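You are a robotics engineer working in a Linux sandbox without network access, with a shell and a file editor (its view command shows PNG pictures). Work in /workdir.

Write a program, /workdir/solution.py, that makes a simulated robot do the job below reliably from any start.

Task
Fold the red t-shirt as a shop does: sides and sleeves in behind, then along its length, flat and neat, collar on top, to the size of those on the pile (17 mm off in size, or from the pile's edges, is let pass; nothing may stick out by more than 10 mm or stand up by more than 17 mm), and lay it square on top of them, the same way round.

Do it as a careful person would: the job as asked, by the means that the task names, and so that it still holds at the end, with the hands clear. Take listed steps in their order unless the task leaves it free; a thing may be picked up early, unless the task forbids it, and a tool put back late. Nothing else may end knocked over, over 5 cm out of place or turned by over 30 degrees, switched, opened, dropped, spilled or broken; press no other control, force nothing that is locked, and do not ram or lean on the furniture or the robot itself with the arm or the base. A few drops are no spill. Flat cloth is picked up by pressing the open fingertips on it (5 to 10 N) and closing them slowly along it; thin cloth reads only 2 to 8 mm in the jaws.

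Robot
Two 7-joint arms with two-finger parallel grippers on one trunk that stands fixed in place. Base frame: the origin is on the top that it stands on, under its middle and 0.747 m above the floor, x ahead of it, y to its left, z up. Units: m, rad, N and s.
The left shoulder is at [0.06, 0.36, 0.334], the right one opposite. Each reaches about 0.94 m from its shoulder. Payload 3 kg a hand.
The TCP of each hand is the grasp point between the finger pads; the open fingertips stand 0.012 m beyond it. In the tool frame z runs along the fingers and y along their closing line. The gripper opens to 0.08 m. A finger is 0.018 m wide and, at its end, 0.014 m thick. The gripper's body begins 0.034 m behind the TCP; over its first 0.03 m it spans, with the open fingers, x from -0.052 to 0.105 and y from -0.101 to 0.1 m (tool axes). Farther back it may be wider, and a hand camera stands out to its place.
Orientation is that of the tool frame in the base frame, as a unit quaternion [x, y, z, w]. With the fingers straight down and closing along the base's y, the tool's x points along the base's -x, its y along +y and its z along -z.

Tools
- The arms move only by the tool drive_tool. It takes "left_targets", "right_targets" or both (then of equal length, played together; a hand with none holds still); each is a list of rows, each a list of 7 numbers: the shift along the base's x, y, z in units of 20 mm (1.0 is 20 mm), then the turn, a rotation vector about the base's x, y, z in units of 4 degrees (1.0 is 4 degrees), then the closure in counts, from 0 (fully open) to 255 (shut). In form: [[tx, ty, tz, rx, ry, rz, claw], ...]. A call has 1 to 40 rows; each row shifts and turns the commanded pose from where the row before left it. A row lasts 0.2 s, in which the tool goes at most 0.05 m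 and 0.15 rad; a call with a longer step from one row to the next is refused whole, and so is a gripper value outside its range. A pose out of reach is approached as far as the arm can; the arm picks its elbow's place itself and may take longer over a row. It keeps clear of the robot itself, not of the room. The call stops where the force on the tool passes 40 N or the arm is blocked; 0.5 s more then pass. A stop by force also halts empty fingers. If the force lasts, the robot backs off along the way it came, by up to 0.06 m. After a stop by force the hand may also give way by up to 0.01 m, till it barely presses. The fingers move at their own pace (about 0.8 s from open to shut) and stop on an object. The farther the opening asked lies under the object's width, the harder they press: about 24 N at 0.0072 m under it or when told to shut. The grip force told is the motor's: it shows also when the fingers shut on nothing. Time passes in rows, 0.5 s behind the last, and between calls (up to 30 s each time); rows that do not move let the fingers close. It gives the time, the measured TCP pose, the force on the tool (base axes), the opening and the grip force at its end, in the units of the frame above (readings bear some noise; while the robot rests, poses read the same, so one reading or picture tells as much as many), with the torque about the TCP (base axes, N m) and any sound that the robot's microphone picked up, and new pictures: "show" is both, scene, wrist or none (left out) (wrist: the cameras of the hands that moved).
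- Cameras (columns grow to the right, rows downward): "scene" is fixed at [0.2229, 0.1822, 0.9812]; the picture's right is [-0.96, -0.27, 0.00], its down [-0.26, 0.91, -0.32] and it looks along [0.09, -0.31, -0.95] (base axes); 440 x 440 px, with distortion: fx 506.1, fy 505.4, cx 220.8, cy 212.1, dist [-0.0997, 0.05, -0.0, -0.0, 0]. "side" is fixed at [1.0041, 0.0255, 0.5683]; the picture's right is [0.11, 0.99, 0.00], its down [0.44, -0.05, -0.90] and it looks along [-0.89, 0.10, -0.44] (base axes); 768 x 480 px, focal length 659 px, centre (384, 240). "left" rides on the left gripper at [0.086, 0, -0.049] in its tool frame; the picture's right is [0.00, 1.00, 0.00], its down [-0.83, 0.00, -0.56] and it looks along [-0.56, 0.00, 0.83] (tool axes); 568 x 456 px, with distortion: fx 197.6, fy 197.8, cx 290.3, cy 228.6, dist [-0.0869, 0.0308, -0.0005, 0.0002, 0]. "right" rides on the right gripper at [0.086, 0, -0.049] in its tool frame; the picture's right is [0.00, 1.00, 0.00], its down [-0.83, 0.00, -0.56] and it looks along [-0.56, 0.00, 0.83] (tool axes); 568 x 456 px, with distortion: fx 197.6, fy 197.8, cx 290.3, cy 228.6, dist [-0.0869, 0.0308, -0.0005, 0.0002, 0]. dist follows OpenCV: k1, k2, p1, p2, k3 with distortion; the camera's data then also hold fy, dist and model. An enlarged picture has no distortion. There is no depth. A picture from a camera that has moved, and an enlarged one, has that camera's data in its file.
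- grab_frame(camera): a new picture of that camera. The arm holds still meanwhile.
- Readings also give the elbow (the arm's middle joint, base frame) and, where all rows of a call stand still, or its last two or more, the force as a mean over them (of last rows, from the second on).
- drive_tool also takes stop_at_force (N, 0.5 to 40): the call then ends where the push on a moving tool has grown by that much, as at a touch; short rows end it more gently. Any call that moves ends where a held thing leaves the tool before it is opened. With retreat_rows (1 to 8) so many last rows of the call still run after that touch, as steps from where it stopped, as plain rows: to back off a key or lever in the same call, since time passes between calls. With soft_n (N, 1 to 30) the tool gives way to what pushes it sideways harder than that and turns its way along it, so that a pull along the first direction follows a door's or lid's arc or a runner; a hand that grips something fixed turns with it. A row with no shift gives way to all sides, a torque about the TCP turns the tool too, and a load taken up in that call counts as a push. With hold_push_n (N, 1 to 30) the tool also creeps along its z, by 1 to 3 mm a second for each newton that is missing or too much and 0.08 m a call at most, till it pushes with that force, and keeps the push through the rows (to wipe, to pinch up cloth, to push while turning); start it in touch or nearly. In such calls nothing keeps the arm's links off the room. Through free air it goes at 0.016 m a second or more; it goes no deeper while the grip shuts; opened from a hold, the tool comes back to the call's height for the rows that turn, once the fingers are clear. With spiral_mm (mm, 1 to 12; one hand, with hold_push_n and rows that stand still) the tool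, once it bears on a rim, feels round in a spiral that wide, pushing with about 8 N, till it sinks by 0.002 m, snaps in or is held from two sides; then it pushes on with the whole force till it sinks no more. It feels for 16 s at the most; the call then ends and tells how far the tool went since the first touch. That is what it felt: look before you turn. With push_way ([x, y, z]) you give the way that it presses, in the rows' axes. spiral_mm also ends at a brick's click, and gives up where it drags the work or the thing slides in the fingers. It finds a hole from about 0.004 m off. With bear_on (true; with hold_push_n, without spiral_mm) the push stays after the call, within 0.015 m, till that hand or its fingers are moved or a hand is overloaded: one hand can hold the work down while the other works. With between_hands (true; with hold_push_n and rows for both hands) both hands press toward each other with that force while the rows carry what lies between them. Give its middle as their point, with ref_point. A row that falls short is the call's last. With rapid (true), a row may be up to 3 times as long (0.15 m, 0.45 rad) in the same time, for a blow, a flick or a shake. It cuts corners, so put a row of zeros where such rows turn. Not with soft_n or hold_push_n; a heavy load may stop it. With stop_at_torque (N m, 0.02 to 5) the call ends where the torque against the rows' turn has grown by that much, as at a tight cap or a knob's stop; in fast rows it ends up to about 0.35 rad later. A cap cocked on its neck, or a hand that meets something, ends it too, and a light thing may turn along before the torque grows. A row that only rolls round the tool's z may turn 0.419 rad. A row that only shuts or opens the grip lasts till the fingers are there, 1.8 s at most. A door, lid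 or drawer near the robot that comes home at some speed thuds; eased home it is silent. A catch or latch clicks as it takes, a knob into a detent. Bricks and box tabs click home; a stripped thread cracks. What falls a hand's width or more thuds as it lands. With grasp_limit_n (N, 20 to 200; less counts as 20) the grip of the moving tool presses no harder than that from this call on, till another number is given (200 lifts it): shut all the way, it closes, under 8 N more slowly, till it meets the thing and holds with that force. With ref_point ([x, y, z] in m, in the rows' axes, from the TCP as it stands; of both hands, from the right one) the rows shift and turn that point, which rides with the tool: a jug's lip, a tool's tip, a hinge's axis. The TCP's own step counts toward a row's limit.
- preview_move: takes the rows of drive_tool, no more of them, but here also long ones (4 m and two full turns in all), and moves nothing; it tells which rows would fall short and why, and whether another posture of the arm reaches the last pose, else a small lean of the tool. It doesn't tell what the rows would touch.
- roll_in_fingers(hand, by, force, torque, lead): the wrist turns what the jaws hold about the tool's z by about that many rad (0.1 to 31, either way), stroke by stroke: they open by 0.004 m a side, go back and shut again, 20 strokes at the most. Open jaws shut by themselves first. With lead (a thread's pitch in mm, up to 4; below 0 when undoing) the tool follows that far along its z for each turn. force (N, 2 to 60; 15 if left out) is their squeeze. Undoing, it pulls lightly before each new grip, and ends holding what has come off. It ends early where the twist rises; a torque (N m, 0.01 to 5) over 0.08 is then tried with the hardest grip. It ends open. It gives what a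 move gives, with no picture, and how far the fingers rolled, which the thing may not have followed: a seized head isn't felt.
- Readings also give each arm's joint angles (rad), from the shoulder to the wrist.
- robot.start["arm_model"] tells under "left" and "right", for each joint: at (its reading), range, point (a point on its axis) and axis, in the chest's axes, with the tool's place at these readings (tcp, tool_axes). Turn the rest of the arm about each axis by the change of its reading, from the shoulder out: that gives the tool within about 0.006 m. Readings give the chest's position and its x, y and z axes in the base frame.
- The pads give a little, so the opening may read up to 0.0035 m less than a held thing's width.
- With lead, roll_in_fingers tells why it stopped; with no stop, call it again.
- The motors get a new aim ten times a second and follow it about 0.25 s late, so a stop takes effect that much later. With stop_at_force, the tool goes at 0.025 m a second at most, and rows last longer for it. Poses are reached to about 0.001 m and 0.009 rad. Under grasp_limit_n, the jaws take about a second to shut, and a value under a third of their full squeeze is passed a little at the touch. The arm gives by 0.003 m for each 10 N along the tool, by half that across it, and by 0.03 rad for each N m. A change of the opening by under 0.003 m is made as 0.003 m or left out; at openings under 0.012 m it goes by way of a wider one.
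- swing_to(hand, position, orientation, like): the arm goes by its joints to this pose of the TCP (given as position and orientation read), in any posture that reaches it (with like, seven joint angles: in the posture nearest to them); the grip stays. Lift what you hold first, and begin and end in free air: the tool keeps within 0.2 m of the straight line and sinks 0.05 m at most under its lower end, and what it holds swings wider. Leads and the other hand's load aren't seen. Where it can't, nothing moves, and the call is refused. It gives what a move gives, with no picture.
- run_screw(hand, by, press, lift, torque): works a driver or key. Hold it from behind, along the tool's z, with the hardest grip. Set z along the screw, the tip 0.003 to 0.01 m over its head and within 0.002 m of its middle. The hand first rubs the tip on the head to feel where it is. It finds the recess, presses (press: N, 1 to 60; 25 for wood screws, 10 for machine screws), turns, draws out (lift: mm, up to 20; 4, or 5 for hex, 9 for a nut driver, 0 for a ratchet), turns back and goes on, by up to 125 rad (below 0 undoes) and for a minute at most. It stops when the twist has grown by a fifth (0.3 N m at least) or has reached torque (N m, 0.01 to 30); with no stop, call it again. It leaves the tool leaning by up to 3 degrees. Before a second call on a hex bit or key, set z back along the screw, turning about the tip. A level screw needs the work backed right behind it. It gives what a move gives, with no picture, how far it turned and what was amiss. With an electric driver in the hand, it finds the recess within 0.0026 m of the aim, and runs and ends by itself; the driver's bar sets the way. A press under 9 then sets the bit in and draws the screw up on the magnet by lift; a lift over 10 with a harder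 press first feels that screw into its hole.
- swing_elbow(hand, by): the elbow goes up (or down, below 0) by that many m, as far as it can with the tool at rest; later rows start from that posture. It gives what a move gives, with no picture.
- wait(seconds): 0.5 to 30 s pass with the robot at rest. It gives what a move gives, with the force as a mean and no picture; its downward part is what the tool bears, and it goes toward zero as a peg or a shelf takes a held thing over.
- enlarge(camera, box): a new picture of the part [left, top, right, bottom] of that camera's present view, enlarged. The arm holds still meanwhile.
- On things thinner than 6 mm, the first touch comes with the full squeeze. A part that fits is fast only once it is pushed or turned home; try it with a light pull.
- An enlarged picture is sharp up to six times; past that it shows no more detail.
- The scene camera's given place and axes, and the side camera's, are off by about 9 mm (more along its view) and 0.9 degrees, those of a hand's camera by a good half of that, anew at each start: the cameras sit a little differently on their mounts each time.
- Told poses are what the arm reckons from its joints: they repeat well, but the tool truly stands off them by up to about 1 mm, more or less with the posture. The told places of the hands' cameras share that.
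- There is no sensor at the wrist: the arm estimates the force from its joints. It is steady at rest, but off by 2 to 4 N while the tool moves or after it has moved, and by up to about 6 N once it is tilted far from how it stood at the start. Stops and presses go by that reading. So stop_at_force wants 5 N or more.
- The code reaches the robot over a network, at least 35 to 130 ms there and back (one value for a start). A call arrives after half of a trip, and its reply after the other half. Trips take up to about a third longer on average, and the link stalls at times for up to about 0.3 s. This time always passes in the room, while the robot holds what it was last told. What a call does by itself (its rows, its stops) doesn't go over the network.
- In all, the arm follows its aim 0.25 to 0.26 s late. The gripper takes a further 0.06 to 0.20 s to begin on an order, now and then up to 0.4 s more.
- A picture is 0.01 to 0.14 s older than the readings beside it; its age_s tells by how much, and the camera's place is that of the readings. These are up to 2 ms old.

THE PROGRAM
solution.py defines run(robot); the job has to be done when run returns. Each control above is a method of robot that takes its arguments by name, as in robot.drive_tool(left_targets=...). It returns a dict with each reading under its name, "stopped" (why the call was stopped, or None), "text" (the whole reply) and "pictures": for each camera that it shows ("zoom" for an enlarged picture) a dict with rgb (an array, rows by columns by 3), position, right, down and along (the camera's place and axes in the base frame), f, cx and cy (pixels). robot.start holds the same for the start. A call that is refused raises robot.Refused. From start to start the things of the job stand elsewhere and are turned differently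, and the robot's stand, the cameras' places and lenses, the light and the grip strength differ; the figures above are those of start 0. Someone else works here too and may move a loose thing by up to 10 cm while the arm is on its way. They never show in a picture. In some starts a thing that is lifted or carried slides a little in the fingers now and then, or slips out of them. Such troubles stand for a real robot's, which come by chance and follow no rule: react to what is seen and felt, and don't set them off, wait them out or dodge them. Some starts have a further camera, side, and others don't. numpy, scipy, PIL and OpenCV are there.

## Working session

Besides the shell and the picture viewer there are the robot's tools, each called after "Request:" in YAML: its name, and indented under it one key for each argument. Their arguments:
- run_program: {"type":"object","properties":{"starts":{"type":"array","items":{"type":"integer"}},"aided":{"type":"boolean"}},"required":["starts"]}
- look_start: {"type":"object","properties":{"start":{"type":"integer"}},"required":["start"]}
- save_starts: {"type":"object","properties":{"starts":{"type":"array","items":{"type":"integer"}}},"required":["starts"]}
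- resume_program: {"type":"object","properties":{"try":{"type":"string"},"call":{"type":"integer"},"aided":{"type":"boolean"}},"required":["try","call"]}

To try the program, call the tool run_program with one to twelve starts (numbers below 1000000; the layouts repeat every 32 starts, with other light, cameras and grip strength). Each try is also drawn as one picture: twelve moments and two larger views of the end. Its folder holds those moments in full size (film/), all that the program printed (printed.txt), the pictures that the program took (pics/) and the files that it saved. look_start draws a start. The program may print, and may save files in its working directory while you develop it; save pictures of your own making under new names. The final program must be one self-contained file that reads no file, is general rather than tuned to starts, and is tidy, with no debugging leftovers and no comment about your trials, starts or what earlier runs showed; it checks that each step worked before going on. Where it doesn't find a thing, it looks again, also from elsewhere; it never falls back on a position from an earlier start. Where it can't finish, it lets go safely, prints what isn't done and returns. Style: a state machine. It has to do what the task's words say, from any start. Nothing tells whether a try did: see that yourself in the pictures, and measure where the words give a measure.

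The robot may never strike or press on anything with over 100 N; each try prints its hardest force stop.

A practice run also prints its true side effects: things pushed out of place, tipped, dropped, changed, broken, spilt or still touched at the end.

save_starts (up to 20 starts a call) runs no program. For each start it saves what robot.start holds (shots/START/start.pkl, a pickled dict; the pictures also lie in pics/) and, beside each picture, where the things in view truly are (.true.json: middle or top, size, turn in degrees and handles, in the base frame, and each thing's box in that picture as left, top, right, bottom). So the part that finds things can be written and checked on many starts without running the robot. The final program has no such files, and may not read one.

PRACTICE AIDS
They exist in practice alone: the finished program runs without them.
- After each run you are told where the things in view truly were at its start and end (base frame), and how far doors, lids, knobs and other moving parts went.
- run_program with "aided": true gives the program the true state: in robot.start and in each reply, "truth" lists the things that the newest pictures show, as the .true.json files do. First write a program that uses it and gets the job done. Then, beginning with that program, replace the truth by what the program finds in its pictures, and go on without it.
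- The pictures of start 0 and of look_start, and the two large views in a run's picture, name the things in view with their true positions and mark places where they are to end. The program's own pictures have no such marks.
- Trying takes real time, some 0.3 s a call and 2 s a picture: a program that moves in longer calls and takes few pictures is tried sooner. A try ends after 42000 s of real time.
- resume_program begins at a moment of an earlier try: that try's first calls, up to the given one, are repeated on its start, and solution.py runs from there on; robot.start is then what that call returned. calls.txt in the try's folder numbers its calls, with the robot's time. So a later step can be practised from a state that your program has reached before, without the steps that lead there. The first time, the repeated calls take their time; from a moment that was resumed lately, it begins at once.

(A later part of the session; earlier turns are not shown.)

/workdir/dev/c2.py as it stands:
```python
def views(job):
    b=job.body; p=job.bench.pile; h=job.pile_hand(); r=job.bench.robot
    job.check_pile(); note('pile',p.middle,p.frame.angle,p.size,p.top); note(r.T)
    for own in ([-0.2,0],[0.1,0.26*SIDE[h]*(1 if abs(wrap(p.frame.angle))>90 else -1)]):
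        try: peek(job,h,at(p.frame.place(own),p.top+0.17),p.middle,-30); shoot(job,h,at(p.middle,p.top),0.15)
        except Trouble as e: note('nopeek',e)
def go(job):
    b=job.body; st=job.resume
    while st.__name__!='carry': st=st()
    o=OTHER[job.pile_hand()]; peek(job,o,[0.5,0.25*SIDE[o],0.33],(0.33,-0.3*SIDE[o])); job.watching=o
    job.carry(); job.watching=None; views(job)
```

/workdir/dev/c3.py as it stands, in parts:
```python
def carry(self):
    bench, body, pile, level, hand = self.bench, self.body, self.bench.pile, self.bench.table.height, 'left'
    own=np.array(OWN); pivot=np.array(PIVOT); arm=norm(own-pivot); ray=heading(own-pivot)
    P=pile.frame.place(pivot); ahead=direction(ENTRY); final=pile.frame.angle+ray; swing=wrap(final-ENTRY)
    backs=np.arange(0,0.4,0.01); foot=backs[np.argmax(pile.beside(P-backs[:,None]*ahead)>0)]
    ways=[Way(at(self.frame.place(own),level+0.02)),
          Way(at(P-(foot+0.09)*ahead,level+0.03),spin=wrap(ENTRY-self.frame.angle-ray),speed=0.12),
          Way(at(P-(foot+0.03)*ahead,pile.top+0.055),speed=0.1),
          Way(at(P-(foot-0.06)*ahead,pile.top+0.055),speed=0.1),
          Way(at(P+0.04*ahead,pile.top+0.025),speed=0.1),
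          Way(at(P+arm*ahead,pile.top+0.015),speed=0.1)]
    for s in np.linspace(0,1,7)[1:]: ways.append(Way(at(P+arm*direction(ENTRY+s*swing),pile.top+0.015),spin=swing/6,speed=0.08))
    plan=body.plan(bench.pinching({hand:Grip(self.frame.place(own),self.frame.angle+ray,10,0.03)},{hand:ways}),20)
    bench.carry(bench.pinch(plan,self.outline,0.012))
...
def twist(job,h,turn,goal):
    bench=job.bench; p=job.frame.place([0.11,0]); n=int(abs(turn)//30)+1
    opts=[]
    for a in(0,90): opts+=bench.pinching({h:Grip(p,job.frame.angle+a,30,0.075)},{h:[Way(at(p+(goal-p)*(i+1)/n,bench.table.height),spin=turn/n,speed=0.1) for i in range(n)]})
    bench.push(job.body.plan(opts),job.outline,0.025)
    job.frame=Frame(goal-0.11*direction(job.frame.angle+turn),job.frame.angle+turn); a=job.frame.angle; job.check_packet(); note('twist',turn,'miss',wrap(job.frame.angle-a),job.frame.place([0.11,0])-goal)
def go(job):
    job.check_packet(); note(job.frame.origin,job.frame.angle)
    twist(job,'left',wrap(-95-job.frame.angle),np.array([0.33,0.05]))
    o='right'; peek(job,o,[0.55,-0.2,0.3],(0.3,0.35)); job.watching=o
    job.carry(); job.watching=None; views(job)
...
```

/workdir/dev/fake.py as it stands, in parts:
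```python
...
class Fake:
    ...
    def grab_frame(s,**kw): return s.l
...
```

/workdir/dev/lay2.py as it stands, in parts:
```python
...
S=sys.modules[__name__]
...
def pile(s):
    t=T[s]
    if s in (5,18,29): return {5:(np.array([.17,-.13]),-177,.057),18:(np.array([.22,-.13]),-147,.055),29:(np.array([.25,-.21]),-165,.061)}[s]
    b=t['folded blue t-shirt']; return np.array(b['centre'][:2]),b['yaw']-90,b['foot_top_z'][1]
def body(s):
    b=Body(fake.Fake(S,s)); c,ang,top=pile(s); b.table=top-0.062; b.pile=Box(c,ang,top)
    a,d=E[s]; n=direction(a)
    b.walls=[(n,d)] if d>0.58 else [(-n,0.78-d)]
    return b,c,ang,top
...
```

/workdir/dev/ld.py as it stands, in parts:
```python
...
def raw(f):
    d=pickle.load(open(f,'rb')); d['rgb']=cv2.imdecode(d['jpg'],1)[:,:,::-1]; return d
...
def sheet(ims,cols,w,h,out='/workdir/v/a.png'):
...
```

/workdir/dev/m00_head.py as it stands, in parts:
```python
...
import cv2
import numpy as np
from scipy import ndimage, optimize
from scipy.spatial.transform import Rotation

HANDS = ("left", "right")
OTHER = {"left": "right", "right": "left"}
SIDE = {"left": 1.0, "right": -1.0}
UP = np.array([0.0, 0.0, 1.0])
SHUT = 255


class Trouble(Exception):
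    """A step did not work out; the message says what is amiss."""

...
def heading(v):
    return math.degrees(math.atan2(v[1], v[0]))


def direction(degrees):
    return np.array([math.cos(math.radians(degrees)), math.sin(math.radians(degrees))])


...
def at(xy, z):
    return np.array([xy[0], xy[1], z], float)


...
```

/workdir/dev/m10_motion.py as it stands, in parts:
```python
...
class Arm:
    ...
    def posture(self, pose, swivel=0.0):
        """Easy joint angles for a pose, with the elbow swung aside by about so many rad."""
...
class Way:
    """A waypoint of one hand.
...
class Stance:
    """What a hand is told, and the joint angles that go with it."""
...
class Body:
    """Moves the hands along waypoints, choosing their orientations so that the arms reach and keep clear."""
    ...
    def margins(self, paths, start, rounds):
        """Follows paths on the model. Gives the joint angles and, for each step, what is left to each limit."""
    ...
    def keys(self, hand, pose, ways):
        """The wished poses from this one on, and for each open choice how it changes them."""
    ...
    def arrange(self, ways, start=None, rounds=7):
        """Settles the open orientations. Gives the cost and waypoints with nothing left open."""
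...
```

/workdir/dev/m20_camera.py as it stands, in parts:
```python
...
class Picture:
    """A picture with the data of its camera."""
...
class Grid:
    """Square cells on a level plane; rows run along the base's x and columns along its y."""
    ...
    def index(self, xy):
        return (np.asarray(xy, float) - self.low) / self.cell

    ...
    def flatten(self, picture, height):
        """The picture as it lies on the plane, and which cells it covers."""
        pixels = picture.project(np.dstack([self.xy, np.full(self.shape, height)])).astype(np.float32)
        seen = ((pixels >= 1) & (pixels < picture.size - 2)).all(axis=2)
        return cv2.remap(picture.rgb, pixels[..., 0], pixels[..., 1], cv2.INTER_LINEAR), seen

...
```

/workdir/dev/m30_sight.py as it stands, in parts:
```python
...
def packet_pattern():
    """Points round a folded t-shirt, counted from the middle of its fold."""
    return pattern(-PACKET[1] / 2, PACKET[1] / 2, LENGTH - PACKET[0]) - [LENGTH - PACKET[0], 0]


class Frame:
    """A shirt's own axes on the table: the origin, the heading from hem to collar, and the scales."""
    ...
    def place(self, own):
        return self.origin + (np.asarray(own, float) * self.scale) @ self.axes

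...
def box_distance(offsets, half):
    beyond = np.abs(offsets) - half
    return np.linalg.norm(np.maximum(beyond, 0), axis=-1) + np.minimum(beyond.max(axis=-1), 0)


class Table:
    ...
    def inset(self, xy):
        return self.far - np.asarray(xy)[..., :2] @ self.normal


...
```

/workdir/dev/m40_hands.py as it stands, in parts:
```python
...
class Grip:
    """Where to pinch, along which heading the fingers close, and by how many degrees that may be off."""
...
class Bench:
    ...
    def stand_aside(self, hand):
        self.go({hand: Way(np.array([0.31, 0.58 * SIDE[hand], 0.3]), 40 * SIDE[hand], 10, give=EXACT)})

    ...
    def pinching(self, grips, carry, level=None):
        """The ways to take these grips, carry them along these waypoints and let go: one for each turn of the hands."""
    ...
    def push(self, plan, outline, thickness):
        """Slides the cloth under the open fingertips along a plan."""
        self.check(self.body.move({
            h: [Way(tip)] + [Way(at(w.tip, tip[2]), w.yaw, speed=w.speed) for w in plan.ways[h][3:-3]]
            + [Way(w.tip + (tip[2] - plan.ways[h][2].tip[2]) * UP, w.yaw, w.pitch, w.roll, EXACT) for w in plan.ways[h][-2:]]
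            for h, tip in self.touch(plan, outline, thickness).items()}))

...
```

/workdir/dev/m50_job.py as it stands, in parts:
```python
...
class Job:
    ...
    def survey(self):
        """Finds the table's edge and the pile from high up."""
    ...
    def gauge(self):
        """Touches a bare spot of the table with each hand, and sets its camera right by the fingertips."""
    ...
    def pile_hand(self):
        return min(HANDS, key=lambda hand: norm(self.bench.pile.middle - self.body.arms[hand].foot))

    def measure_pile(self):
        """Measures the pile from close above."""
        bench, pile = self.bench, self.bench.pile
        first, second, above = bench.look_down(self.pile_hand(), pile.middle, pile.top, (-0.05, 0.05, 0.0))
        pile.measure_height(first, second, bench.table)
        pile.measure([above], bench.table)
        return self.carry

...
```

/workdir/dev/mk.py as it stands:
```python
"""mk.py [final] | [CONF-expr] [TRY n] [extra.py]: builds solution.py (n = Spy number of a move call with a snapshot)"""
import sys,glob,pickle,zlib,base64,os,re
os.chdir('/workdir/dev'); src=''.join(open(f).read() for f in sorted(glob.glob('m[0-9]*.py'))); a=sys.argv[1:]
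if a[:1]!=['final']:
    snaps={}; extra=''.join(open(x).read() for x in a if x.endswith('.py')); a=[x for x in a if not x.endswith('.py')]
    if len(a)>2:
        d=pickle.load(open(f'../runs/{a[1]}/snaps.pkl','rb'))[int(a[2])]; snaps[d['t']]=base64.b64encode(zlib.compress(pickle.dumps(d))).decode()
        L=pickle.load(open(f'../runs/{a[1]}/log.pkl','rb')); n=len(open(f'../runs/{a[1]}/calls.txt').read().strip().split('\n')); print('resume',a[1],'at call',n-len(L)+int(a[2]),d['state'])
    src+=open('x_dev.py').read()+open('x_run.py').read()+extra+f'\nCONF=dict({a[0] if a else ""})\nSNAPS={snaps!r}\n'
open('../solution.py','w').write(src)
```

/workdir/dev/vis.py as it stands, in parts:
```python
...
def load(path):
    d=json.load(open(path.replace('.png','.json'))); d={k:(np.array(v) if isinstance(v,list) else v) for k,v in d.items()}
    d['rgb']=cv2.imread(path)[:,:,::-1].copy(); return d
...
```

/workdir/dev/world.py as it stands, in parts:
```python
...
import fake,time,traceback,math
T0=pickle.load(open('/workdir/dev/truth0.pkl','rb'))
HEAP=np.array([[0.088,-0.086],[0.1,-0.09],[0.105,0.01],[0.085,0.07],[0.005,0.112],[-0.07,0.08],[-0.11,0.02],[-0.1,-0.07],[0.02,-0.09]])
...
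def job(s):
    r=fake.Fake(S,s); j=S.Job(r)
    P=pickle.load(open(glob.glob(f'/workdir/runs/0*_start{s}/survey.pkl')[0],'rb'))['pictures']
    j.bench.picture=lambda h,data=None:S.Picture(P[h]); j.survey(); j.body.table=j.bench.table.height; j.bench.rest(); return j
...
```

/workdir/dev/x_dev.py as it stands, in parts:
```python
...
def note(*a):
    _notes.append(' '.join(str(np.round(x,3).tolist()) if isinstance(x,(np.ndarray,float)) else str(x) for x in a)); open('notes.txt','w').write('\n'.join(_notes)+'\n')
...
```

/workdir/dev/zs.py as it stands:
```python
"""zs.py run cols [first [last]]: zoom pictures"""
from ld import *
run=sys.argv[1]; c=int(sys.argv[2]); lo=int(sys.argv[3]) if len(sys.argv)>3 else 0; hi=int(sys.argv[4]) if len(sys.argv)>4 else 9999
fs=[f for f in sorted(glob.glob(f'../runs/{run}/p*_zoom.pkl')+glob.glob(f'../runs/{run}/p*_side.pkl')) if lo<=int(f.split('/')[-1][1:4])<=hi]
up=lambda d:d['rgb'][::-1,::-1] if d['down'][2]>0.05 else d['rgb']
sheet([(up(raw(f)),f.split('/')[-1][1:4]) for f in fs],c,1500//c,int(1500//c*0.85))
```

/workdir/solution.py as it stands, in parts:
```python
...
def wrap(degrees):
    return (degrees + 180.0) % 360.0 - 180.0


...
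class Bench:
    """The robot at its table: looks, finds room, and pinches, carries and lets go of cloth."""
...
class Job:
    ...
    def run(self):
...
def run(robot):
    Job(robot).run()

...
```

```bash
cat /workdir/runs/036_start54/notes.txt | cut -c1-230; cd /workdir/dev; python3 zs.py 036_start54 5 10
```

```text
#0 (m0) check_packet t 232.1 w 0 open 0.29 top 0.034
[0.321, 0.017] 475.918
   plan 0 of 4 cost 4.4 s 0.1 l [0.273, 0.116][-14, 11]->[0.33, 0.05, -0.007][135, 11, 0]
#16 (m16) check_packet t 253.9 w 58 open 0.28 top 0.032
twist 149.082 miss 3.22 [-0.028, -0.002]
#22 (m22) carry t 262.0 w 64 open 0.28 top 0.032
   noplan 2 not enough reach for the left arm near [0.19 0.64 0.07]
CRASH Traceback (most recent call last):
  File "solution.py", line 1641, in run
    try: CONF.get('go',Job.run)(job)
         ~~~~~~~~~~~~~~~~~~~~~~^^^^^
  File "solution.py", line 1682, in go
    job.carry(); job.watching=None; views(job)
    ~~~~~~~~~^^
  File "solution.py", line 1608, in g
    return f(self)
  File "solution.py", line 1669, in carry
    plan=body.plan(bench.pinching({hand:Grip(self.frame.place(own),self.frame.angle+ray,10,0.03)},{hand:ways}),20)
  File "solution.py", line 1616, in plan
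    try: P=plan0(self,options,*enough)
           ~~~~~^^^^^^^^^^^^^^^^^^^^^^
  File "solution.py", line 417, in plan
    raise why
  File "solution.py", line 407, in plan
    self.rows(settled, start, strict=True)
    ~~~~~~~~~^^^^^^^^^^^^^^^^^^^^^^^^^^^^^
  File "solution.py", line 378, in rows
    raise NoWay(f"not enough {kind} for the {hand} arm near {np.round(place, 2)}")
<run_path>.NoWay: not enough reach for the left arm near [0.19 0.64 0.07]
```

```bash
cd /workdir/dev; cat > dry.py <<'E'
"""dry.py layout: runs solution.py's moves on the kinematic stand-in, without pictures"""
import sys,types,os,fake
M=types.ModuleType('M'); exec(compile(open('/workdir/solution.py').read(),'solution.py','exec'),M.__dict__); os.chdir('/tmp/w')
M.Bench.unmoved=lambda *a:True; M.shoot=lambda *a:None; M.Bench.enlarged=M.Bench.picture=lambda *a:None; M.Job.check_packet=M.Job.check_pile=lambda s:None
try: M.run(fake.Fake(M,int(sys.argv[1])))
except Exception as e: print('FAILED',repr(e))
print(''.join(l[:200] for l in open('notes.txt') if 'plan' in l[:10] or 'Error' in l or 'nopeek' in l))
E
python3 - <<'E'
s=open('c3.py').read()
s=s.replace("    twist(job,'left',wrap(-95-job.frame.angle),np.array([0.33,0.05]))\n","")
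s=s.replace("self.frame.angle+ray,10,0.03)","self.frame.angle+ray,25,0.03)").replace("spin=swing/6","spin=swing/7")
open('c3.py','w').write(s)
E
python3 mk.py "go=go,watch=1" 036_start54 22 c2.py c3.py; python3 dry.py 22
```

```text
resume 036_start54 at call 176 carry
FAILED NoWay('not enough reach for the left arm near [0.19 0.64 0.07]')
   noplan 2 not enough reach for the left arm near [0.19 0.64 0.07]
    plan=body.plan(bench.pinching({hand:Grip(self.frame.place(own),self.frame.angle+ray,25,0.03)},{hand:ways}),20)
```

```bash
cd /workdir/dev; python3 - <<'E'
s=open('dry.py').read()
s=s.replace("try: M.run","""import numpy as np
plan1=M.Body.plan
def plan(body,o,*k):
    try: return plan1(body,o,*k)
    except M.NoWay:
        if os.environ.get('D'):
            st=dict(body.now)
            for h,(first,*_) in o[0].items(): p=body.keys(h,st[h].pose,[first])[0][1]; st[h]=M.Stance(p,0,body.arms[h].posture(p))
            c,W=body.arrange(o[0],st); paths={h:np.array([[*w.tip,w.yaw,w.pitch,w.roll] for w in v])[None] for h,v in W.items()}; J,left=body.margins(paths,st,8)
            for i in range(len(W[h])): print('  ',*[f"{h[0]} {np.round(p[0,i,:3],2).tolist()}{np.round(p[0,i,3:]).astype(int).tolist()} {np.round(J[h][0,i],1).tolist()}" for h,p in paths.items()],*[f"{h[0]}.{k}{v[0,i].argmin()}={v[0,i].min():.3f}" for (h,k),v in left.items() if v[0,i].min()<dict(reach=.18,aim=-.02,room=.035,floor=.014)[k]])
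        raise
M.Body.plan=plan
try: M.run""")
open('dry.py','w').write(s)
E
D=1 python3 dry.py 22 | head -20
```

```text
   l [0.31, 0.15, 0.08][2, 27, 0] [0.7, 0.1, -0.1, 2.7, 0.4, 0.8, 0.3]
   l [0.31, 0.15, 0.02][2, 27, 0] [0.7, 0.3, -0.0, 2.6, 0.5, 0.7, 0.2]
   l [0.31, 0.15, -0.01][2, 27, 0] [0.7, 0.4, -0.0, 2.6, 0.5, 0.6, 0.2]
   l [0.31, 0.15, 0.01][2, 27, 0] [0.7, 0.3, -0.0, 2.6, 0.5, 0.6, 0.2]
   l [0.33, 0.3, 0.02][26, 27, 0] [0.4, 0.2, -0.3, 2.8, 0.6, 0.6, 0.1] l.floor1=-0.003
   l [0.31, 0.36, 0.11][26, 27, 0] [0.4, -0.2, -0.5, 2.9, 0.1, 0.9, 0.3] l.reach3=0.150
   l [0.27, 0.44, 0.11][26, 27, 0] [0.2, -0.2, -0.6, 2.9, -0.2, 0.9, 0.2] l.reach3=0.122
   l [0.23, 0.56, 0.08][26, 27, 0] [0.0, -0.0, -0.8, 2.8, -0.3, 0.8, -0.1]
   l [0.19, 0.66, 0.07][26, 27, 0] [-0.1, 0.2, -0.9, 2.7, -0.1, 0.7, -0.4]
   l [0.25, 0.67, 0.07][7, 27, 0] [-0.1, 0.3, -0.8, 2.6, -0.2, 0.7, -0.6]
   l [0.3, 0.66, 0.07][-13, 27, 0] [0.0, 0.3, -0.7, 2.6, -0.3, 0.7, -0.7]
   l [0.35, 0.62, 0.07][-32, 27, 0] [0.1, 0.3, -0.7, 2.6, -0.5, 0.6, -0.7]
   l [0.38, 0.57, 0.07][-51, 27, 0] [0.2, 0.2, -0.7, 2.6, -0.7, 0.5, -0.7]
   l [0.39, 0.52, 0.07][-70, 27, 0] [0.3, 0.1, -0.7, 2.7, -0.9, 0.5, -0.7]
   l [0.38, 0.46, 0.07][-90, 27, 0] [0.4, 0.1, -0.7, 2.8, -1.2, 0.5, -0.6]
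   l [0.38, 0.46, 0.07][-90, 27, 0] [0.4, 0.1, -0.7, 2.8, -1.2, 0.5, -0.6]
   l [0.38, 0.46, 0.1][-90, 27, 0] [0.4, -0.1, -0.7, 2.9, -1.2, 0.6, -0.7] l.reach3=0.178
   l [0.39, 0.42, 0.17][-98, 24, 5] [0.5, -0.4, -0.6, 2.9, -0.9, 0.9, -1.0]
FAILED NoWay('not enough reach for the left arm near [0.19 0.64 0.07]')
   noplan 2 not enough reach for the left arm near [0.19 0.64 0.07]
```

```bash
cd /workdir/dev; sed -i 's/foot+0.09/foot+0.14/' c3.py; python3 mk.py "go=go,watch=1" 036_start54 22 c2.py c3.py; python3 dry.py 22
```

```text
resume 036_start54 at call 176 carry
   plan 0 of 2 cost 4.5 s 0.1 l [0.306, 0.148][12, 30]->[0.382, 0.459, 0.071][-80, 30, 0]
   noplan 1 not enough reach for the left arm near [0.2  0.26 0.23]
nopeek not enough reach for the left arm near [0.2  0.26 0.23]
```

Request:
resume_program:
  try: "036_start54"
  call: 176
  aided: true

```text
start 54: the program ran to its end; ended at 319 s after 48 calls; force stops 0; side effects: none; picture: runs/037_start54/film.png
truly, at the start (base frame, m): red t-shirt middle [0.226, 0.037, 0.014], its own corners (two of the hem, then the upper outer ends) [[0.281, 0.049, -0.005], [0.221, 0.032, -0.006], [0.207, 0.105, -0.006], [0.245, -0.084, -0.006]], the middle of its top edge [0.174, 0.013, -0.006], 22% lying open; folded blue t-shirt middle [0.293, 0.499, 0.044], turned 67.0 degrees; folded yellow t-shirt middle [0.286, 0.506, 0.023], turned 68.0 degrees; folded green t-shirt middle [0.289, 0.497, 0.003], turned 65.0 degrees
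truly, at the end (base frame, m): red t-shirt middle [0.289, 0.484, 0.065], its own corners (two of the hem, then the upper outer ends) [[0.136, 0.464, 0.018], [0.176, 0.57, 0.042], [0.316, 0.548, 0.068], [0.259, 0.527, 0.06]], the middle of its top edge [0.322, 0.576, 0.058], 31% lying open; folded blue t-shirt middle [0.295, 0.476, 0.044], turned 32.0 degrees; folded yellow t-shirt middle [0.286, 0.506, 0.023], turned 68.0 degrees; folded green t-shirt middle [0.289, 0.497, 0.003], turned 65.0 degrees
```

```bash
cat /workdir/runs/037_start54/notes.txt | cut -c1-230 | head -20; cd /workdir/dev; python3 zs.py 037_start54 6 8
```

```text
#0 (m0) check_packet t 262.0 w 0 open 0.28 top 0.032
[0.305, 0.158] 628.667
#6 (m6) carry t 270.8 w 6 open 0.28 top 0.032
   plan 0 of 2 cost 4.7 s 0.1 l [0.305, 0.148][13, 29]->[0.382, 0.459, 0.071][-80, 29, 0]
   press l z0.0096 y0.0011 F[0.6, -1.0, 4.6]
   shut 0.004
#43 (m42) check_pile t 309.1 w 280 open 0.31 top 0.114
pile [0.29, 0.499] 156.94 [0.219, 0.177] 0.056
{'name': 'red t-shirt', 'centre': [0.289, 0.484, 0.065], 'corners': [[0.179, 0.592, 0.034], [0.153, 0.408, -0.006], [0.394, 0.439, 0.063], [0.418, 0.523, 0.04]], 'top_z': 0.114, 'own_corners': [[0.136, 0.464, 0.018], [0.176, 0.57,
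   noplan 1 not enough reach for the left arm near [0.2  0.26 0.23]
nopeek not enough reach for the left arm near [0.2  0.26 0.23]
END t 318.8 w 286
```

View /workdir/v/a.png

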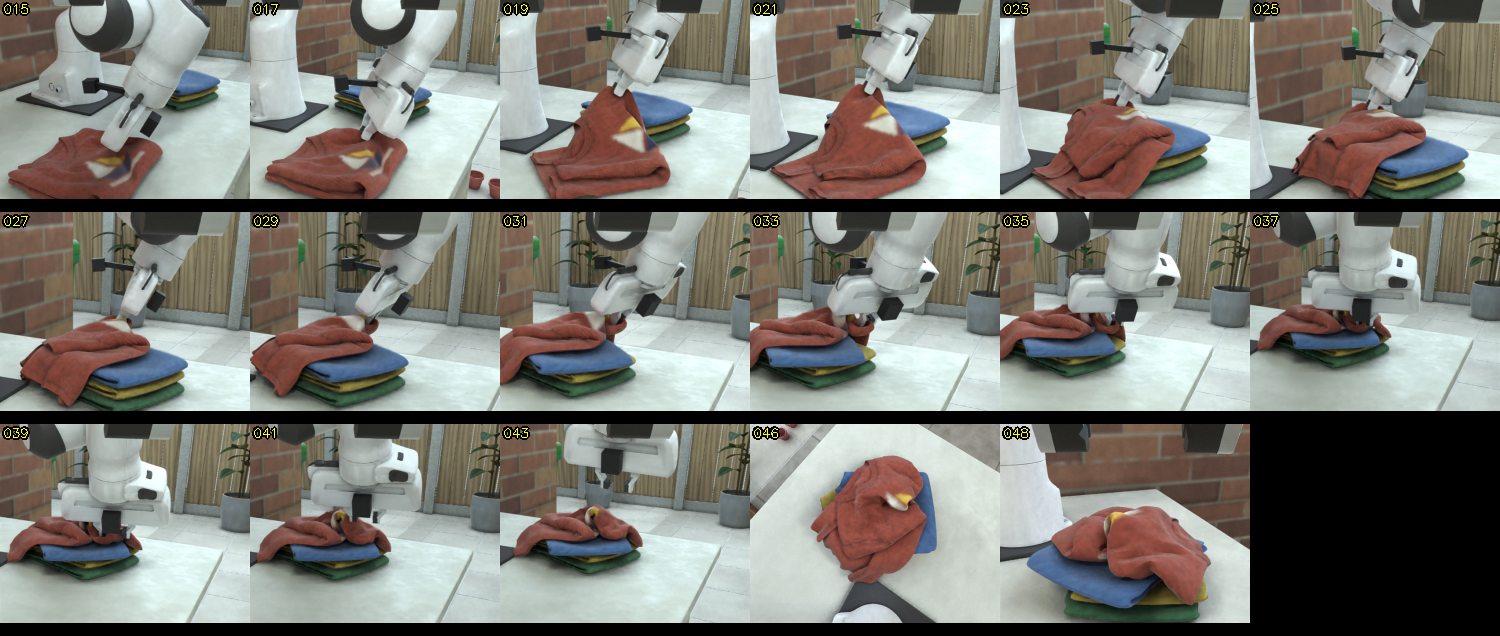

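```bash
cd /workdir/dev
python3 - <<'E'
from ld import *
sheet([(raw(f'../runs/034_start54/p{n:03d}_zoom.pkl')['rgb'][::-1,::-1],str(n)) for n in(55,57,60,62)],4,380,380)
E
```

```text
(no output)
```

View /workdir/v/a.png

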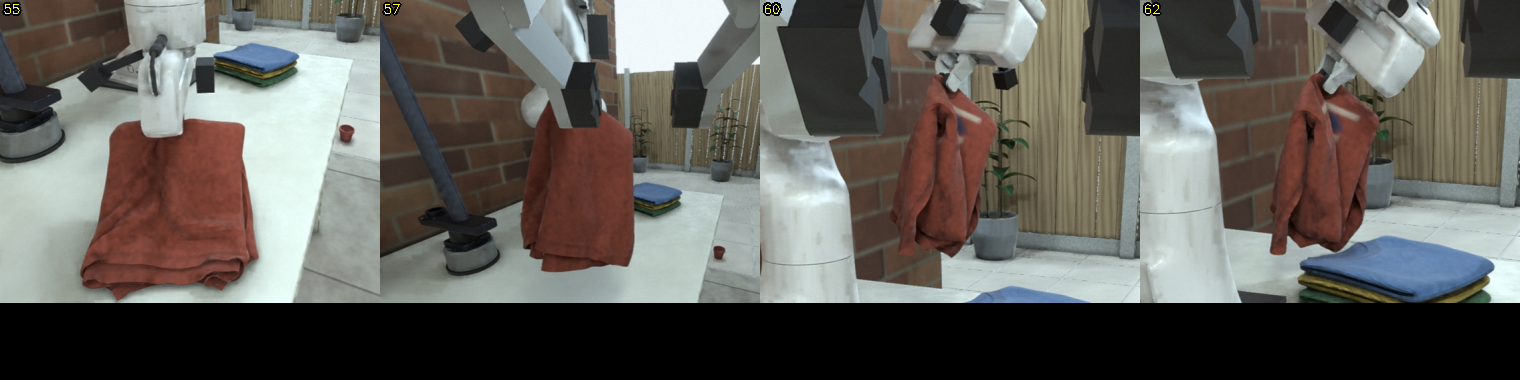

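```bash
cd /workdir/dev; cat > c1.py <<'E'
def tell(job,tag):
    r=job.bench.robot; x=r.grab_frame(camera=job.pile_hand())
    note(tag,*[f"{t['name'][7:10]} {t['centre']} {t['yaw']}" for t in x.get('truth') or [] if 'folded' in t['name']])
def go(job):
    b=job.body; bench=job.bench; job.survey(); job.gauge(); job.measure_pile(); p=bench.pile; h=job.pile_hand(); tell(job,'start'); note(p.middle,p.frame.angle,p.size,p.top)
    d=p.frame.axes[0]*np.sign(p.frame.axes[0,0]); c=p.middle+0.05*d
    if abs(p.middle[1])<0.3: h='left'; bench.stand_aside('right')
    P=b.plan(bench.pinching({h:Grip(c,heading(d)+90,40,0.075)},{h:[Way(at(c+0.04*d,p.top),speed=0.05)]},p.top))
    bench.unmoved=lambda *a:True
    bench.push(P,None,0.004); tell(job,'dragged')
E
python3 mk.py "go=go" c1.py
```

```text
(no output)
```

Request:
run_program:
  starts: [32,37,41,53,50]
  aided: true

```text
start 32: the program ran to its end; ended at 41 s after 43 calls; force stops 0; side effects: none; picture: runs/038_start32/film.png
truly, at the start (base frame, m): red t-shirt middle [0.292, 0.045, 0.014], its own corners (two of the hem, then the upper outer ends) [[0.328, 0.087, -0.004], [0.291, 0.038, -0.006], [0.236, 0.087, -0.006], [0.38, -0.041, -0.006]], the middle of its top edge [0.265, -0.006, -0.005], 22% lying open; folded blue t-shirt middle [0.279, 0.497, 0.045], turned 71.0 degrees; folded yellow t-shirt middle [0.271, 0.503, 0.023], turned 72.0 degrees; folded green t-shirt middle [0.275, 0.494, 0.003], turned 70.0 degrees
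truly, at the end (base frame, m): red t-shirt middle [0.292, 0.045, 0.014], its own corners (two of the hem, then the upper outer ends) [[0.328, 0.087, -0.004], [0.291, 0.038, -0.006], [0.236, 0.087, -0.006], [0.38, -0.041, -0.006]], the middle of its top edge [0.265, -0.006, -0.005], 22% lying open; folded blue t-shirt middle [0.313, 0.485, 0.045], turned 71.0 degrees; folded yellow t-shirt middle [0.305, 0.492, 0.023], turned 72.0 degrees; folded green t-shirt middle [0.309, 0.483, 0.003], turned 70.0 degrees

start 37: the program ran to its end; ended at 44 s after 43 calls; force stops 0; side effects: none; picture: runs/038_start37/film.png
truly, at the start (base frame, m): red t-shirt middle [0.187, 0.141, 0.017], its own corners (two of the hem, then the upper outer ends) [[0.14, 0.112, -0.002], [0.19, 0.147, -0.003], [0.227, 0.084, -0.004], [0.129, 0.25, -0.003]], the middle of its top edge [0.228, 0.182, -0.003], 22% lying open
truly, at the end (base frame, m): red t-shirt middle [0.187, 0.141, 0.017], its own corners (two of the hem, then the upper outer ends) [[0.14, 0.112, -0.002], [0.19, 0.147, -0.003], [0.227, 0.084, -0.004], [0.129, 0.25, -0.003]], the middle of its top edge [0.228, 0.182, -0.003], 22% lying open; folded blue t-shirt middle [0.223, -0.131, 0.047], turned -74.0 degrees; folded yellow t-shirt middle [0.233, -0.133, 0.026], turned -73.0 degrees; folded green t-shirt middle [0.226, -0.127, 0.005], turned -75.0 degrees

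start 41: the program ran to its end; ended at 38 s after 40 calls; force stops 0; side effects: none; picture: runs/038_start41/film.png
truly, at the start (base frame, m): red t-shirt middle [0.252, 0.116, 0.019], its own corners (two of the hem, then the upper outer ends) [[0.302, 0.139, 0.0], [0.248, 0.11, -0.001], [0.219, 0.178, -0.002], [0.296, 0.001, -0.001]], the middle of its top edge [0.206, 0.081, -0.001], 22% lying open; folded blue t-shirt middle [0.193, 0.572, 0.049], turned 83.0 degrees; folded yellow t-shirt middle [0.183, 0.578, 0.028], turned 84.0 degrees; folded green t-shirt middle [0.189, 0.574, 0.007], turned 82.0 degrees
truly, at the end (base frame, m): red t-shirt middle [0.252, 0.116, 0.019], its own corners (two of the hem, then the upper outer ends) [[0.302, 0.139, 0.0], [0.248, 0.11, -0.001], [0.219, 0.178, -0.002], [0.296, 0.001, -0.001]], the middle of its top edge [0.206, 0.081, -0.001], 22% lying open; folded blue t-shirt middle [0.224, 0.57, 0.049], turned 82.0 degrees; folded yellow t-shirt middle [0.213, 0.576, 0.028], turned 84.0 degrees; folded green t-shirt middle [0.219, 0.572, 0.007], turned 81.0 degrees

start 53: the program ran to its end; ended at 45 s after 42 calls; force stops 0; side effects: none; picture: runs/038_start53/film.png
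truly, at the start (base frame, m): red t-shirt middle [0.221, -0.126, 0.019], its own corners (two of the hem, then the upper outer ends) [[0.178, -0.161, 0.0], [0.223, -0.119, -0.001], [0.268, -0.178, -0.002], [0.15, -0.025, -0.001]], the middle of its top edge [0.257, -0.08, -0.001], 22% lying open; folded blue t-shirt middle [0.184, -0.594, 0.049], turned -84.0 degrees; folded yellow t-shirt middle [0.194, -0.596, 0.028], turned -82.0 degrees; folded green t-shirt middle [0.188, -0.593, 0.007], turned -85.0 degrees
truly, at the end (base frame, m): red t-shirt middle [0.221, -0.126, 0.019], its own corners (two of the hem, then the upper outer ends) [[0.178, -0.161, 0.0], [0.223, -0.119, -0.001], [0.268, -0.178, -0.002], [0.15, -0.025, -0.001]], the middle of its top edge [0.257, -0.08, -0.001], 22% lying open; folded blue t-shirt middle [0.216, -0.59, 0.049], turned -83.0 degrees; folded yellow t-shirt middle [0.227, -0.592, 0.028], turned -82.0 degrees

start 50: the program crashed; ended at 43 s after 41 calls; force stops 0; side effects: tee pile is still touched; picture: runs/038_start50/film.png
truly, at the start (base frame, m): red t-shirt middle [0.136, 0.124, 0.015], its own corners (two of the hem, then the upper outer ends) [[0.095, 0.086, -0.004], [0.138, 0.131, -0.005], [0.186, 0.075, -0.006], [0.058, 0.22, -0.006]], the middle of its top edge [0.169, 0.172, -0.005], 22% lying open; folded blue t-shirt middle [0.232, -0.124, 0.045], turned -48.0 degrees; folded yellow t-shirt middle [0.241, -0.123, 0.024], turned -47.0 degrees
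truly, at the end (base frame, m): red t-shirt middle [0.136, 0.124, 0.015], its own corners (two of the hem, then the upper outer ends) [[0.095, 0.086, -0.004], [0.138, 0.131, -0.005], [0.186, 0.075, -0.006], [0.058, 0.22, -0.006]], the middle of its top edge [0.169, 0.172, -0.005], 22% lying open; folded blue t-shirt middle [0.232, -0.124, 0.044], turned -48.0 degrees; folded yellow t-shirt middle [0.241, -0.123, 0.024], turned -47.0 degrees; folded green t-shirt middle [0.233, -0.123, 0.003], turned -49.0 degrees
Traceback (most recent call last):
  File "solution.py", line 1641, in run
    try: CONF.get('go',Job.run)(job)
         ~~~~~~~~~~~~~~~~~~~~~~^^^^^
  File "solution.py", line 1655, in go
    bench.push(P,None,0.004); tell(job,'dragged')
    ~~~~~~~~~~^^^^^^^^^^^^^^
  File "solution.py", line 1101, in push
    for h, tip in self.touch(plan, outline, thickness).items()}))
                  ~~~~~~~~~~^^^^^^^^^^^^^^^^^^^^^^^^^^
  File "solution.py", line 1085, in touch
    return self.press({h: w[2] for h, w in plan.ways.items()}, thickness)
           ~~~~~~~~~~^^^^^^^^^^^^^^^^^^^^^^^^^^^^^^^^^^^^^^^^^^^^^^^^^^^^
  File "solution.py", line 1077, in press
    raise Trouble("the fingertips found nothing to bear on")
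<run_path>.Trouble: the fingertips found nothing to bear on
```

```bash
cd /workdir/runs; for d in 038*; do echo $d; grep -v "plan\|^#\|touch" $d/notes.txt | cut -c1-200 | tail -4; done
```

```text
038_start32
start blu [0.279, 0.497, 0.045] 71.0 yel [0.271, 0.503, 0.023] 72.0 gre [0.275, 0.494, 0.003] 70.0
[0.278, 0.495] 161.84 [0.218, 0.177] 0.057
dragged blu [0.313, 0.485, 0.045] 71.0 yel [0.305, 0.492, 0.023] 72.0 gre [0.309, 0.483, 0.003] 70.0
END t 40.5 w 32
038_start37
start blu [0.189, -0.14, 0.047] -74.0 yel [0.199, -0.142, 0.026] -73.0 gre [0.193, -0.136, 0.005] -76.0
[0.186, -0.141] 16.455 [0.217, 0.176] 0.061
dragged blu [0.223, -0.131, 0.047] -74.0 yel [0.233, -0.133, 0.026] -73.0 gre [0.226, -0.127, 0.005] -75.0
END t 43.7 w 33
038_start41
start blu [0.193, 0.572, 0.049] 83.0 yel [0.183, 0.578, 0.028] 84.0 gre [0.189, 0.574, 0.007] 82.0
[0.192, 0.574] 174.333 [0.22, 0.178] 0.059
dragged blu [0.224, 0.57, 0.049] 82.0 yel [0.213, 0.576, 0.028] 84.0 gre [0.219, 0.572, 0.007] 81.0
END t 37.7 w 29
038_start50
  File "solution.py", line 1077, in press
    raise Trouble("the fingertips found nothing to bear on")
<run_path>.Trouble: the fingertips found nothing to bear on

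038_start53
start blu [0.184, -0.594, 0.049] -84.0 yel [0.194, -0.596, 0.028] -82.0
[0.185, -0.592] 6.746 [0.219, 0.178] 0.062
dragged blu [0.216, -0.59, 0.049] -83.0 yel [0.227, -0.592, 0.028] -82.0
END t 45.1 w 34
```

```bash
cd /workdir/dev
cat > t2.py <<'E'
from world import *
from lay2 import pile as truepile
def laying(f,top):
    opts=[]; sg=1 if f.axes[1,1]>0 else -1
    for fl in((1,-1),(1,1),(-1,-1),(-1,1)):
        w={}
        for h,k in zip(S.HANDS,fl):
            ac=sg*S.SIDE[h]*0.075; yaw=S.heading(-k*sg*f.axes[1])
            w[h]=[S.Way(S.at(f.place([0.235,ac]),top+0.25),yaw,give=(30,35,35)),S.Way(S.at(f.place([0.11,ac]),top+0.115),give=(15,35,30)),S.Way(S.at(f.place([0.015,ac]),top+0.012),yaw,give=(30,35,12))]
        opts.append(w)
    return opts
for s in map(int,sys.argv[1:]):
    j=job(s); p=j.bench.pile; c,ang,top=truepile(s); f0=S.Frame(c+0.1145*S.direction(ang),ang+180) if s not in(5,18,29) else p.frame; p.size=S.PACKET
    fw=f0.axes[0]*np.sign(f0.axes[0,0]); inw=f0.axes[1]*-np.sign(f0.axes[1,1]*c[1]); out=[]
    for a,b in((0,0),(0.05,0),(0.1,0),(0.1,0.1),(0.15,0.1),(0.1,0.2),(0.15,0.2),(0.2,0.2)):
        p.frame=S.Frame(f0.origin+a*fw+b*inw,f0.angle); m=p.frame.place([.1145,0]); rim=p.frame.place(S.packet_pattern())
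        plate=S.box_distance(np.c_[rim[:,0],abs(rim[:,1])]-S.PLATE,S.PLATE_HALF).min(); edge=j.bench.table.inset(rim).min()
        try: P=j.body.plan(laying(p.frame,top),10); r=f'{P.cost:.0f}/{P.index}'
        except S.NoWay: r='x'
        out.append(r+('P' if plate<-0.005 else '')+('E' if edge<0 else ''))
    print(f'{s:2d}',*[f'{o:>8}' for o in out],flush=True)
E
export OMP_NUM_THREADS=1 OPENBLAS_NUM_THREADS=1; time (python3 t2.py $(seq 0 2 31) > /tmp/w/a0.txt 2>&1 & python3 t2.py $(seq 1 2 31) > /tmp/w/a1.txt 2>&1; wait); sort -n /tmp/w/a0.txt /tmp/w/a1.txt
```

```text
 0     16/1      5/1      1/0     10/1      3/0     17/2      3/0     1/0E
 1        x     27/1     17/1     23/3      5/0     17/0      9/0     2/0E
 2      1/0     1/0E     1/0E     1/0E     1/0E     1/0E     1/0E     1/0E
 3      5/1     2/0E     1/0E     3/0E     1/0E      1/0     1/0E     1/0E
 4      4/0      1/0      1/0      1/0      1/0      2/0      1/0     10/0
 5       xP     18/0      5/0      9/0      3/0     12/0      6/0      6/0
 6      3/0     1/0E     1/0E     2/0E     1/0E     2/0E     1/0E     1/0E
 7        x        x        x        x        x      0/0     18/2        x
 8        x     32/1     15/1       xP     11/1       xP       xP     18/2
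 9        x     57/1     35/1     20/1      9/1       xP     22/2     4/0E
10     14/1      2/0      1/0      2/0     1/0E      3/0     1/0E     1/0E
11        x        x        x     19/2    11/1E     7/0E     1/0E     1/0E
12        x        x        x        x        x      0/0        x        x
13    26/1P     13/1     5/0E     19/2     5/0E     13/0      2/0     1/0E
14     23/2      5/0      3/0     11/1      4/1       xP    23/0P     11/1
15       xP       xP     14/1       xP       xP       xP       xP    16/0P
16     26/0      4/0     1/0E     1/0E     1/0E     1/0E     1/0E     1/0E
17        x      1/0      1/0      3/1      3/0     25/3     13/1      5/0
18      4/0      3/0      2/0      7/0      4/0        x     34/1     22/1
19       xP       xP       xP       xP       xP       xP     9/0P     3/0P
20      4/0      2/0        x      2/0      1/0      2/0      1/0      3/0
21        x        x        x       xP      4/0    13/0P      4/0      1/0
22     21/1      4/1      1/0      7/0      3/0     22/2      6/0     1/0E
23        x        x       xE     1/0E       xE     1/0E     1/0E     1/0E
24     14/1      7/1      3/0     18/2      5/0     20/0      4/0      1/0
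25     16/2      2/0     1/0E     1/0E     1/0E     1/0E     1/0E     1/0E
26        x        x     15/1       xP     17/1       xP       xP      5/0
27      2/0     1/0E     1/0E     1/0E     1/0E     2/0E     1/0E     1/0E
28      3/0     2/0E     2/0E     2/0E     2/0E      1/0     1/0E     1/0E
29      3/0      2/0      2/0      3/0      1/0      3/0      1/0      1/0
30      3/0      1/0     1/0E     1/0E     1/0E     1/0E     1/0E     1/0E
31      2/0      1/0     1/0E     1/0E     1/0E     1/0E     1/0E     1/0E
real	0m57.010s
user	1m35.664s
sys	0m1.607s
```

```bash
cd /workdir/dev; python3 - <<'E'
from ld import *
ims=[]
for s,h in((13,'left'),(15,'left'),(19,'right'),(5,'right'),(11,'left')):
    P=S.Picture(pickle.load(open(glob.glob(f'/workdir/runs/0*_start{s}/survey.pkl')[0],'rb'))['pictures'][h]); k=S.SIDE[h]
    g=S.Grid((-0.15,k*0.36-0.3),(0.45,k*0.36+0.3),0.002); im=g.flatten(P,0)[0].copy()
    cv2.polylines(im,[np.int32(g.index(S.PLATE*[1,k]+S.PLATE_HALF*[[1,1],[1,-1],[-1,-1],[-1,1]])[:,::-1])],1,(0,255,0),1); ims.append((im[::-1,::-1],str(s)))
sheet(ims,5,300,300)
T=pickle.load(open('truth0.pkl','rb'))
for s in(13,15,19,11,24): print(s,T[s].get('folded green t-shirt'))
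E
```

```text
13 {'name': 'folded green t-shirt', 'centre': [0.27, 0.45, 0.001], 'size': [0.189, 0.229, 0.021], 'yaw': 65.0, 'tilt': 0, 'foot_top_z': [-0.012, 0.013]}
15 {'name': 'folded green t-shirt', 'centre': [0.186, 0.536, 0.003], 'size': [0.189, 0.229, 0.021], 'yaw': 61.0, 'tilt': 0, 'foot_top_z': [-0.01, 0.015], 'box': [280, -12, 388, 126]}
19 {'name': 'folded green t-shirt', 'centre': [0.214, -0.509, 0.01], 'size': [0.189, 0.229, 0.021], 'yaw': -58.0, 'tilt': 0, 'foot_top_z': [-0.002, 0.022]}
11 {'name': 'folded green t-shirt', 'centre': [0.189, 0.566, 0.007], 'size': [0.189, 0.229, 0.021], 'yaw': 101.0, 'tilt': 0, 'foot_top_z': [-0.006, 0.019], 'box': [322, -11, 349, 129]}
24 {'name': 'folded green t-shirt', 'centre': [0.284, 0.442, 0.003], 'size': [0.189, 0.229, 0.021], 'yaw': 58.0, 'tilt': 0, 'foot_top_z': [-0.01, 0.015], 'box': [298, -11, 381, 127]}
```

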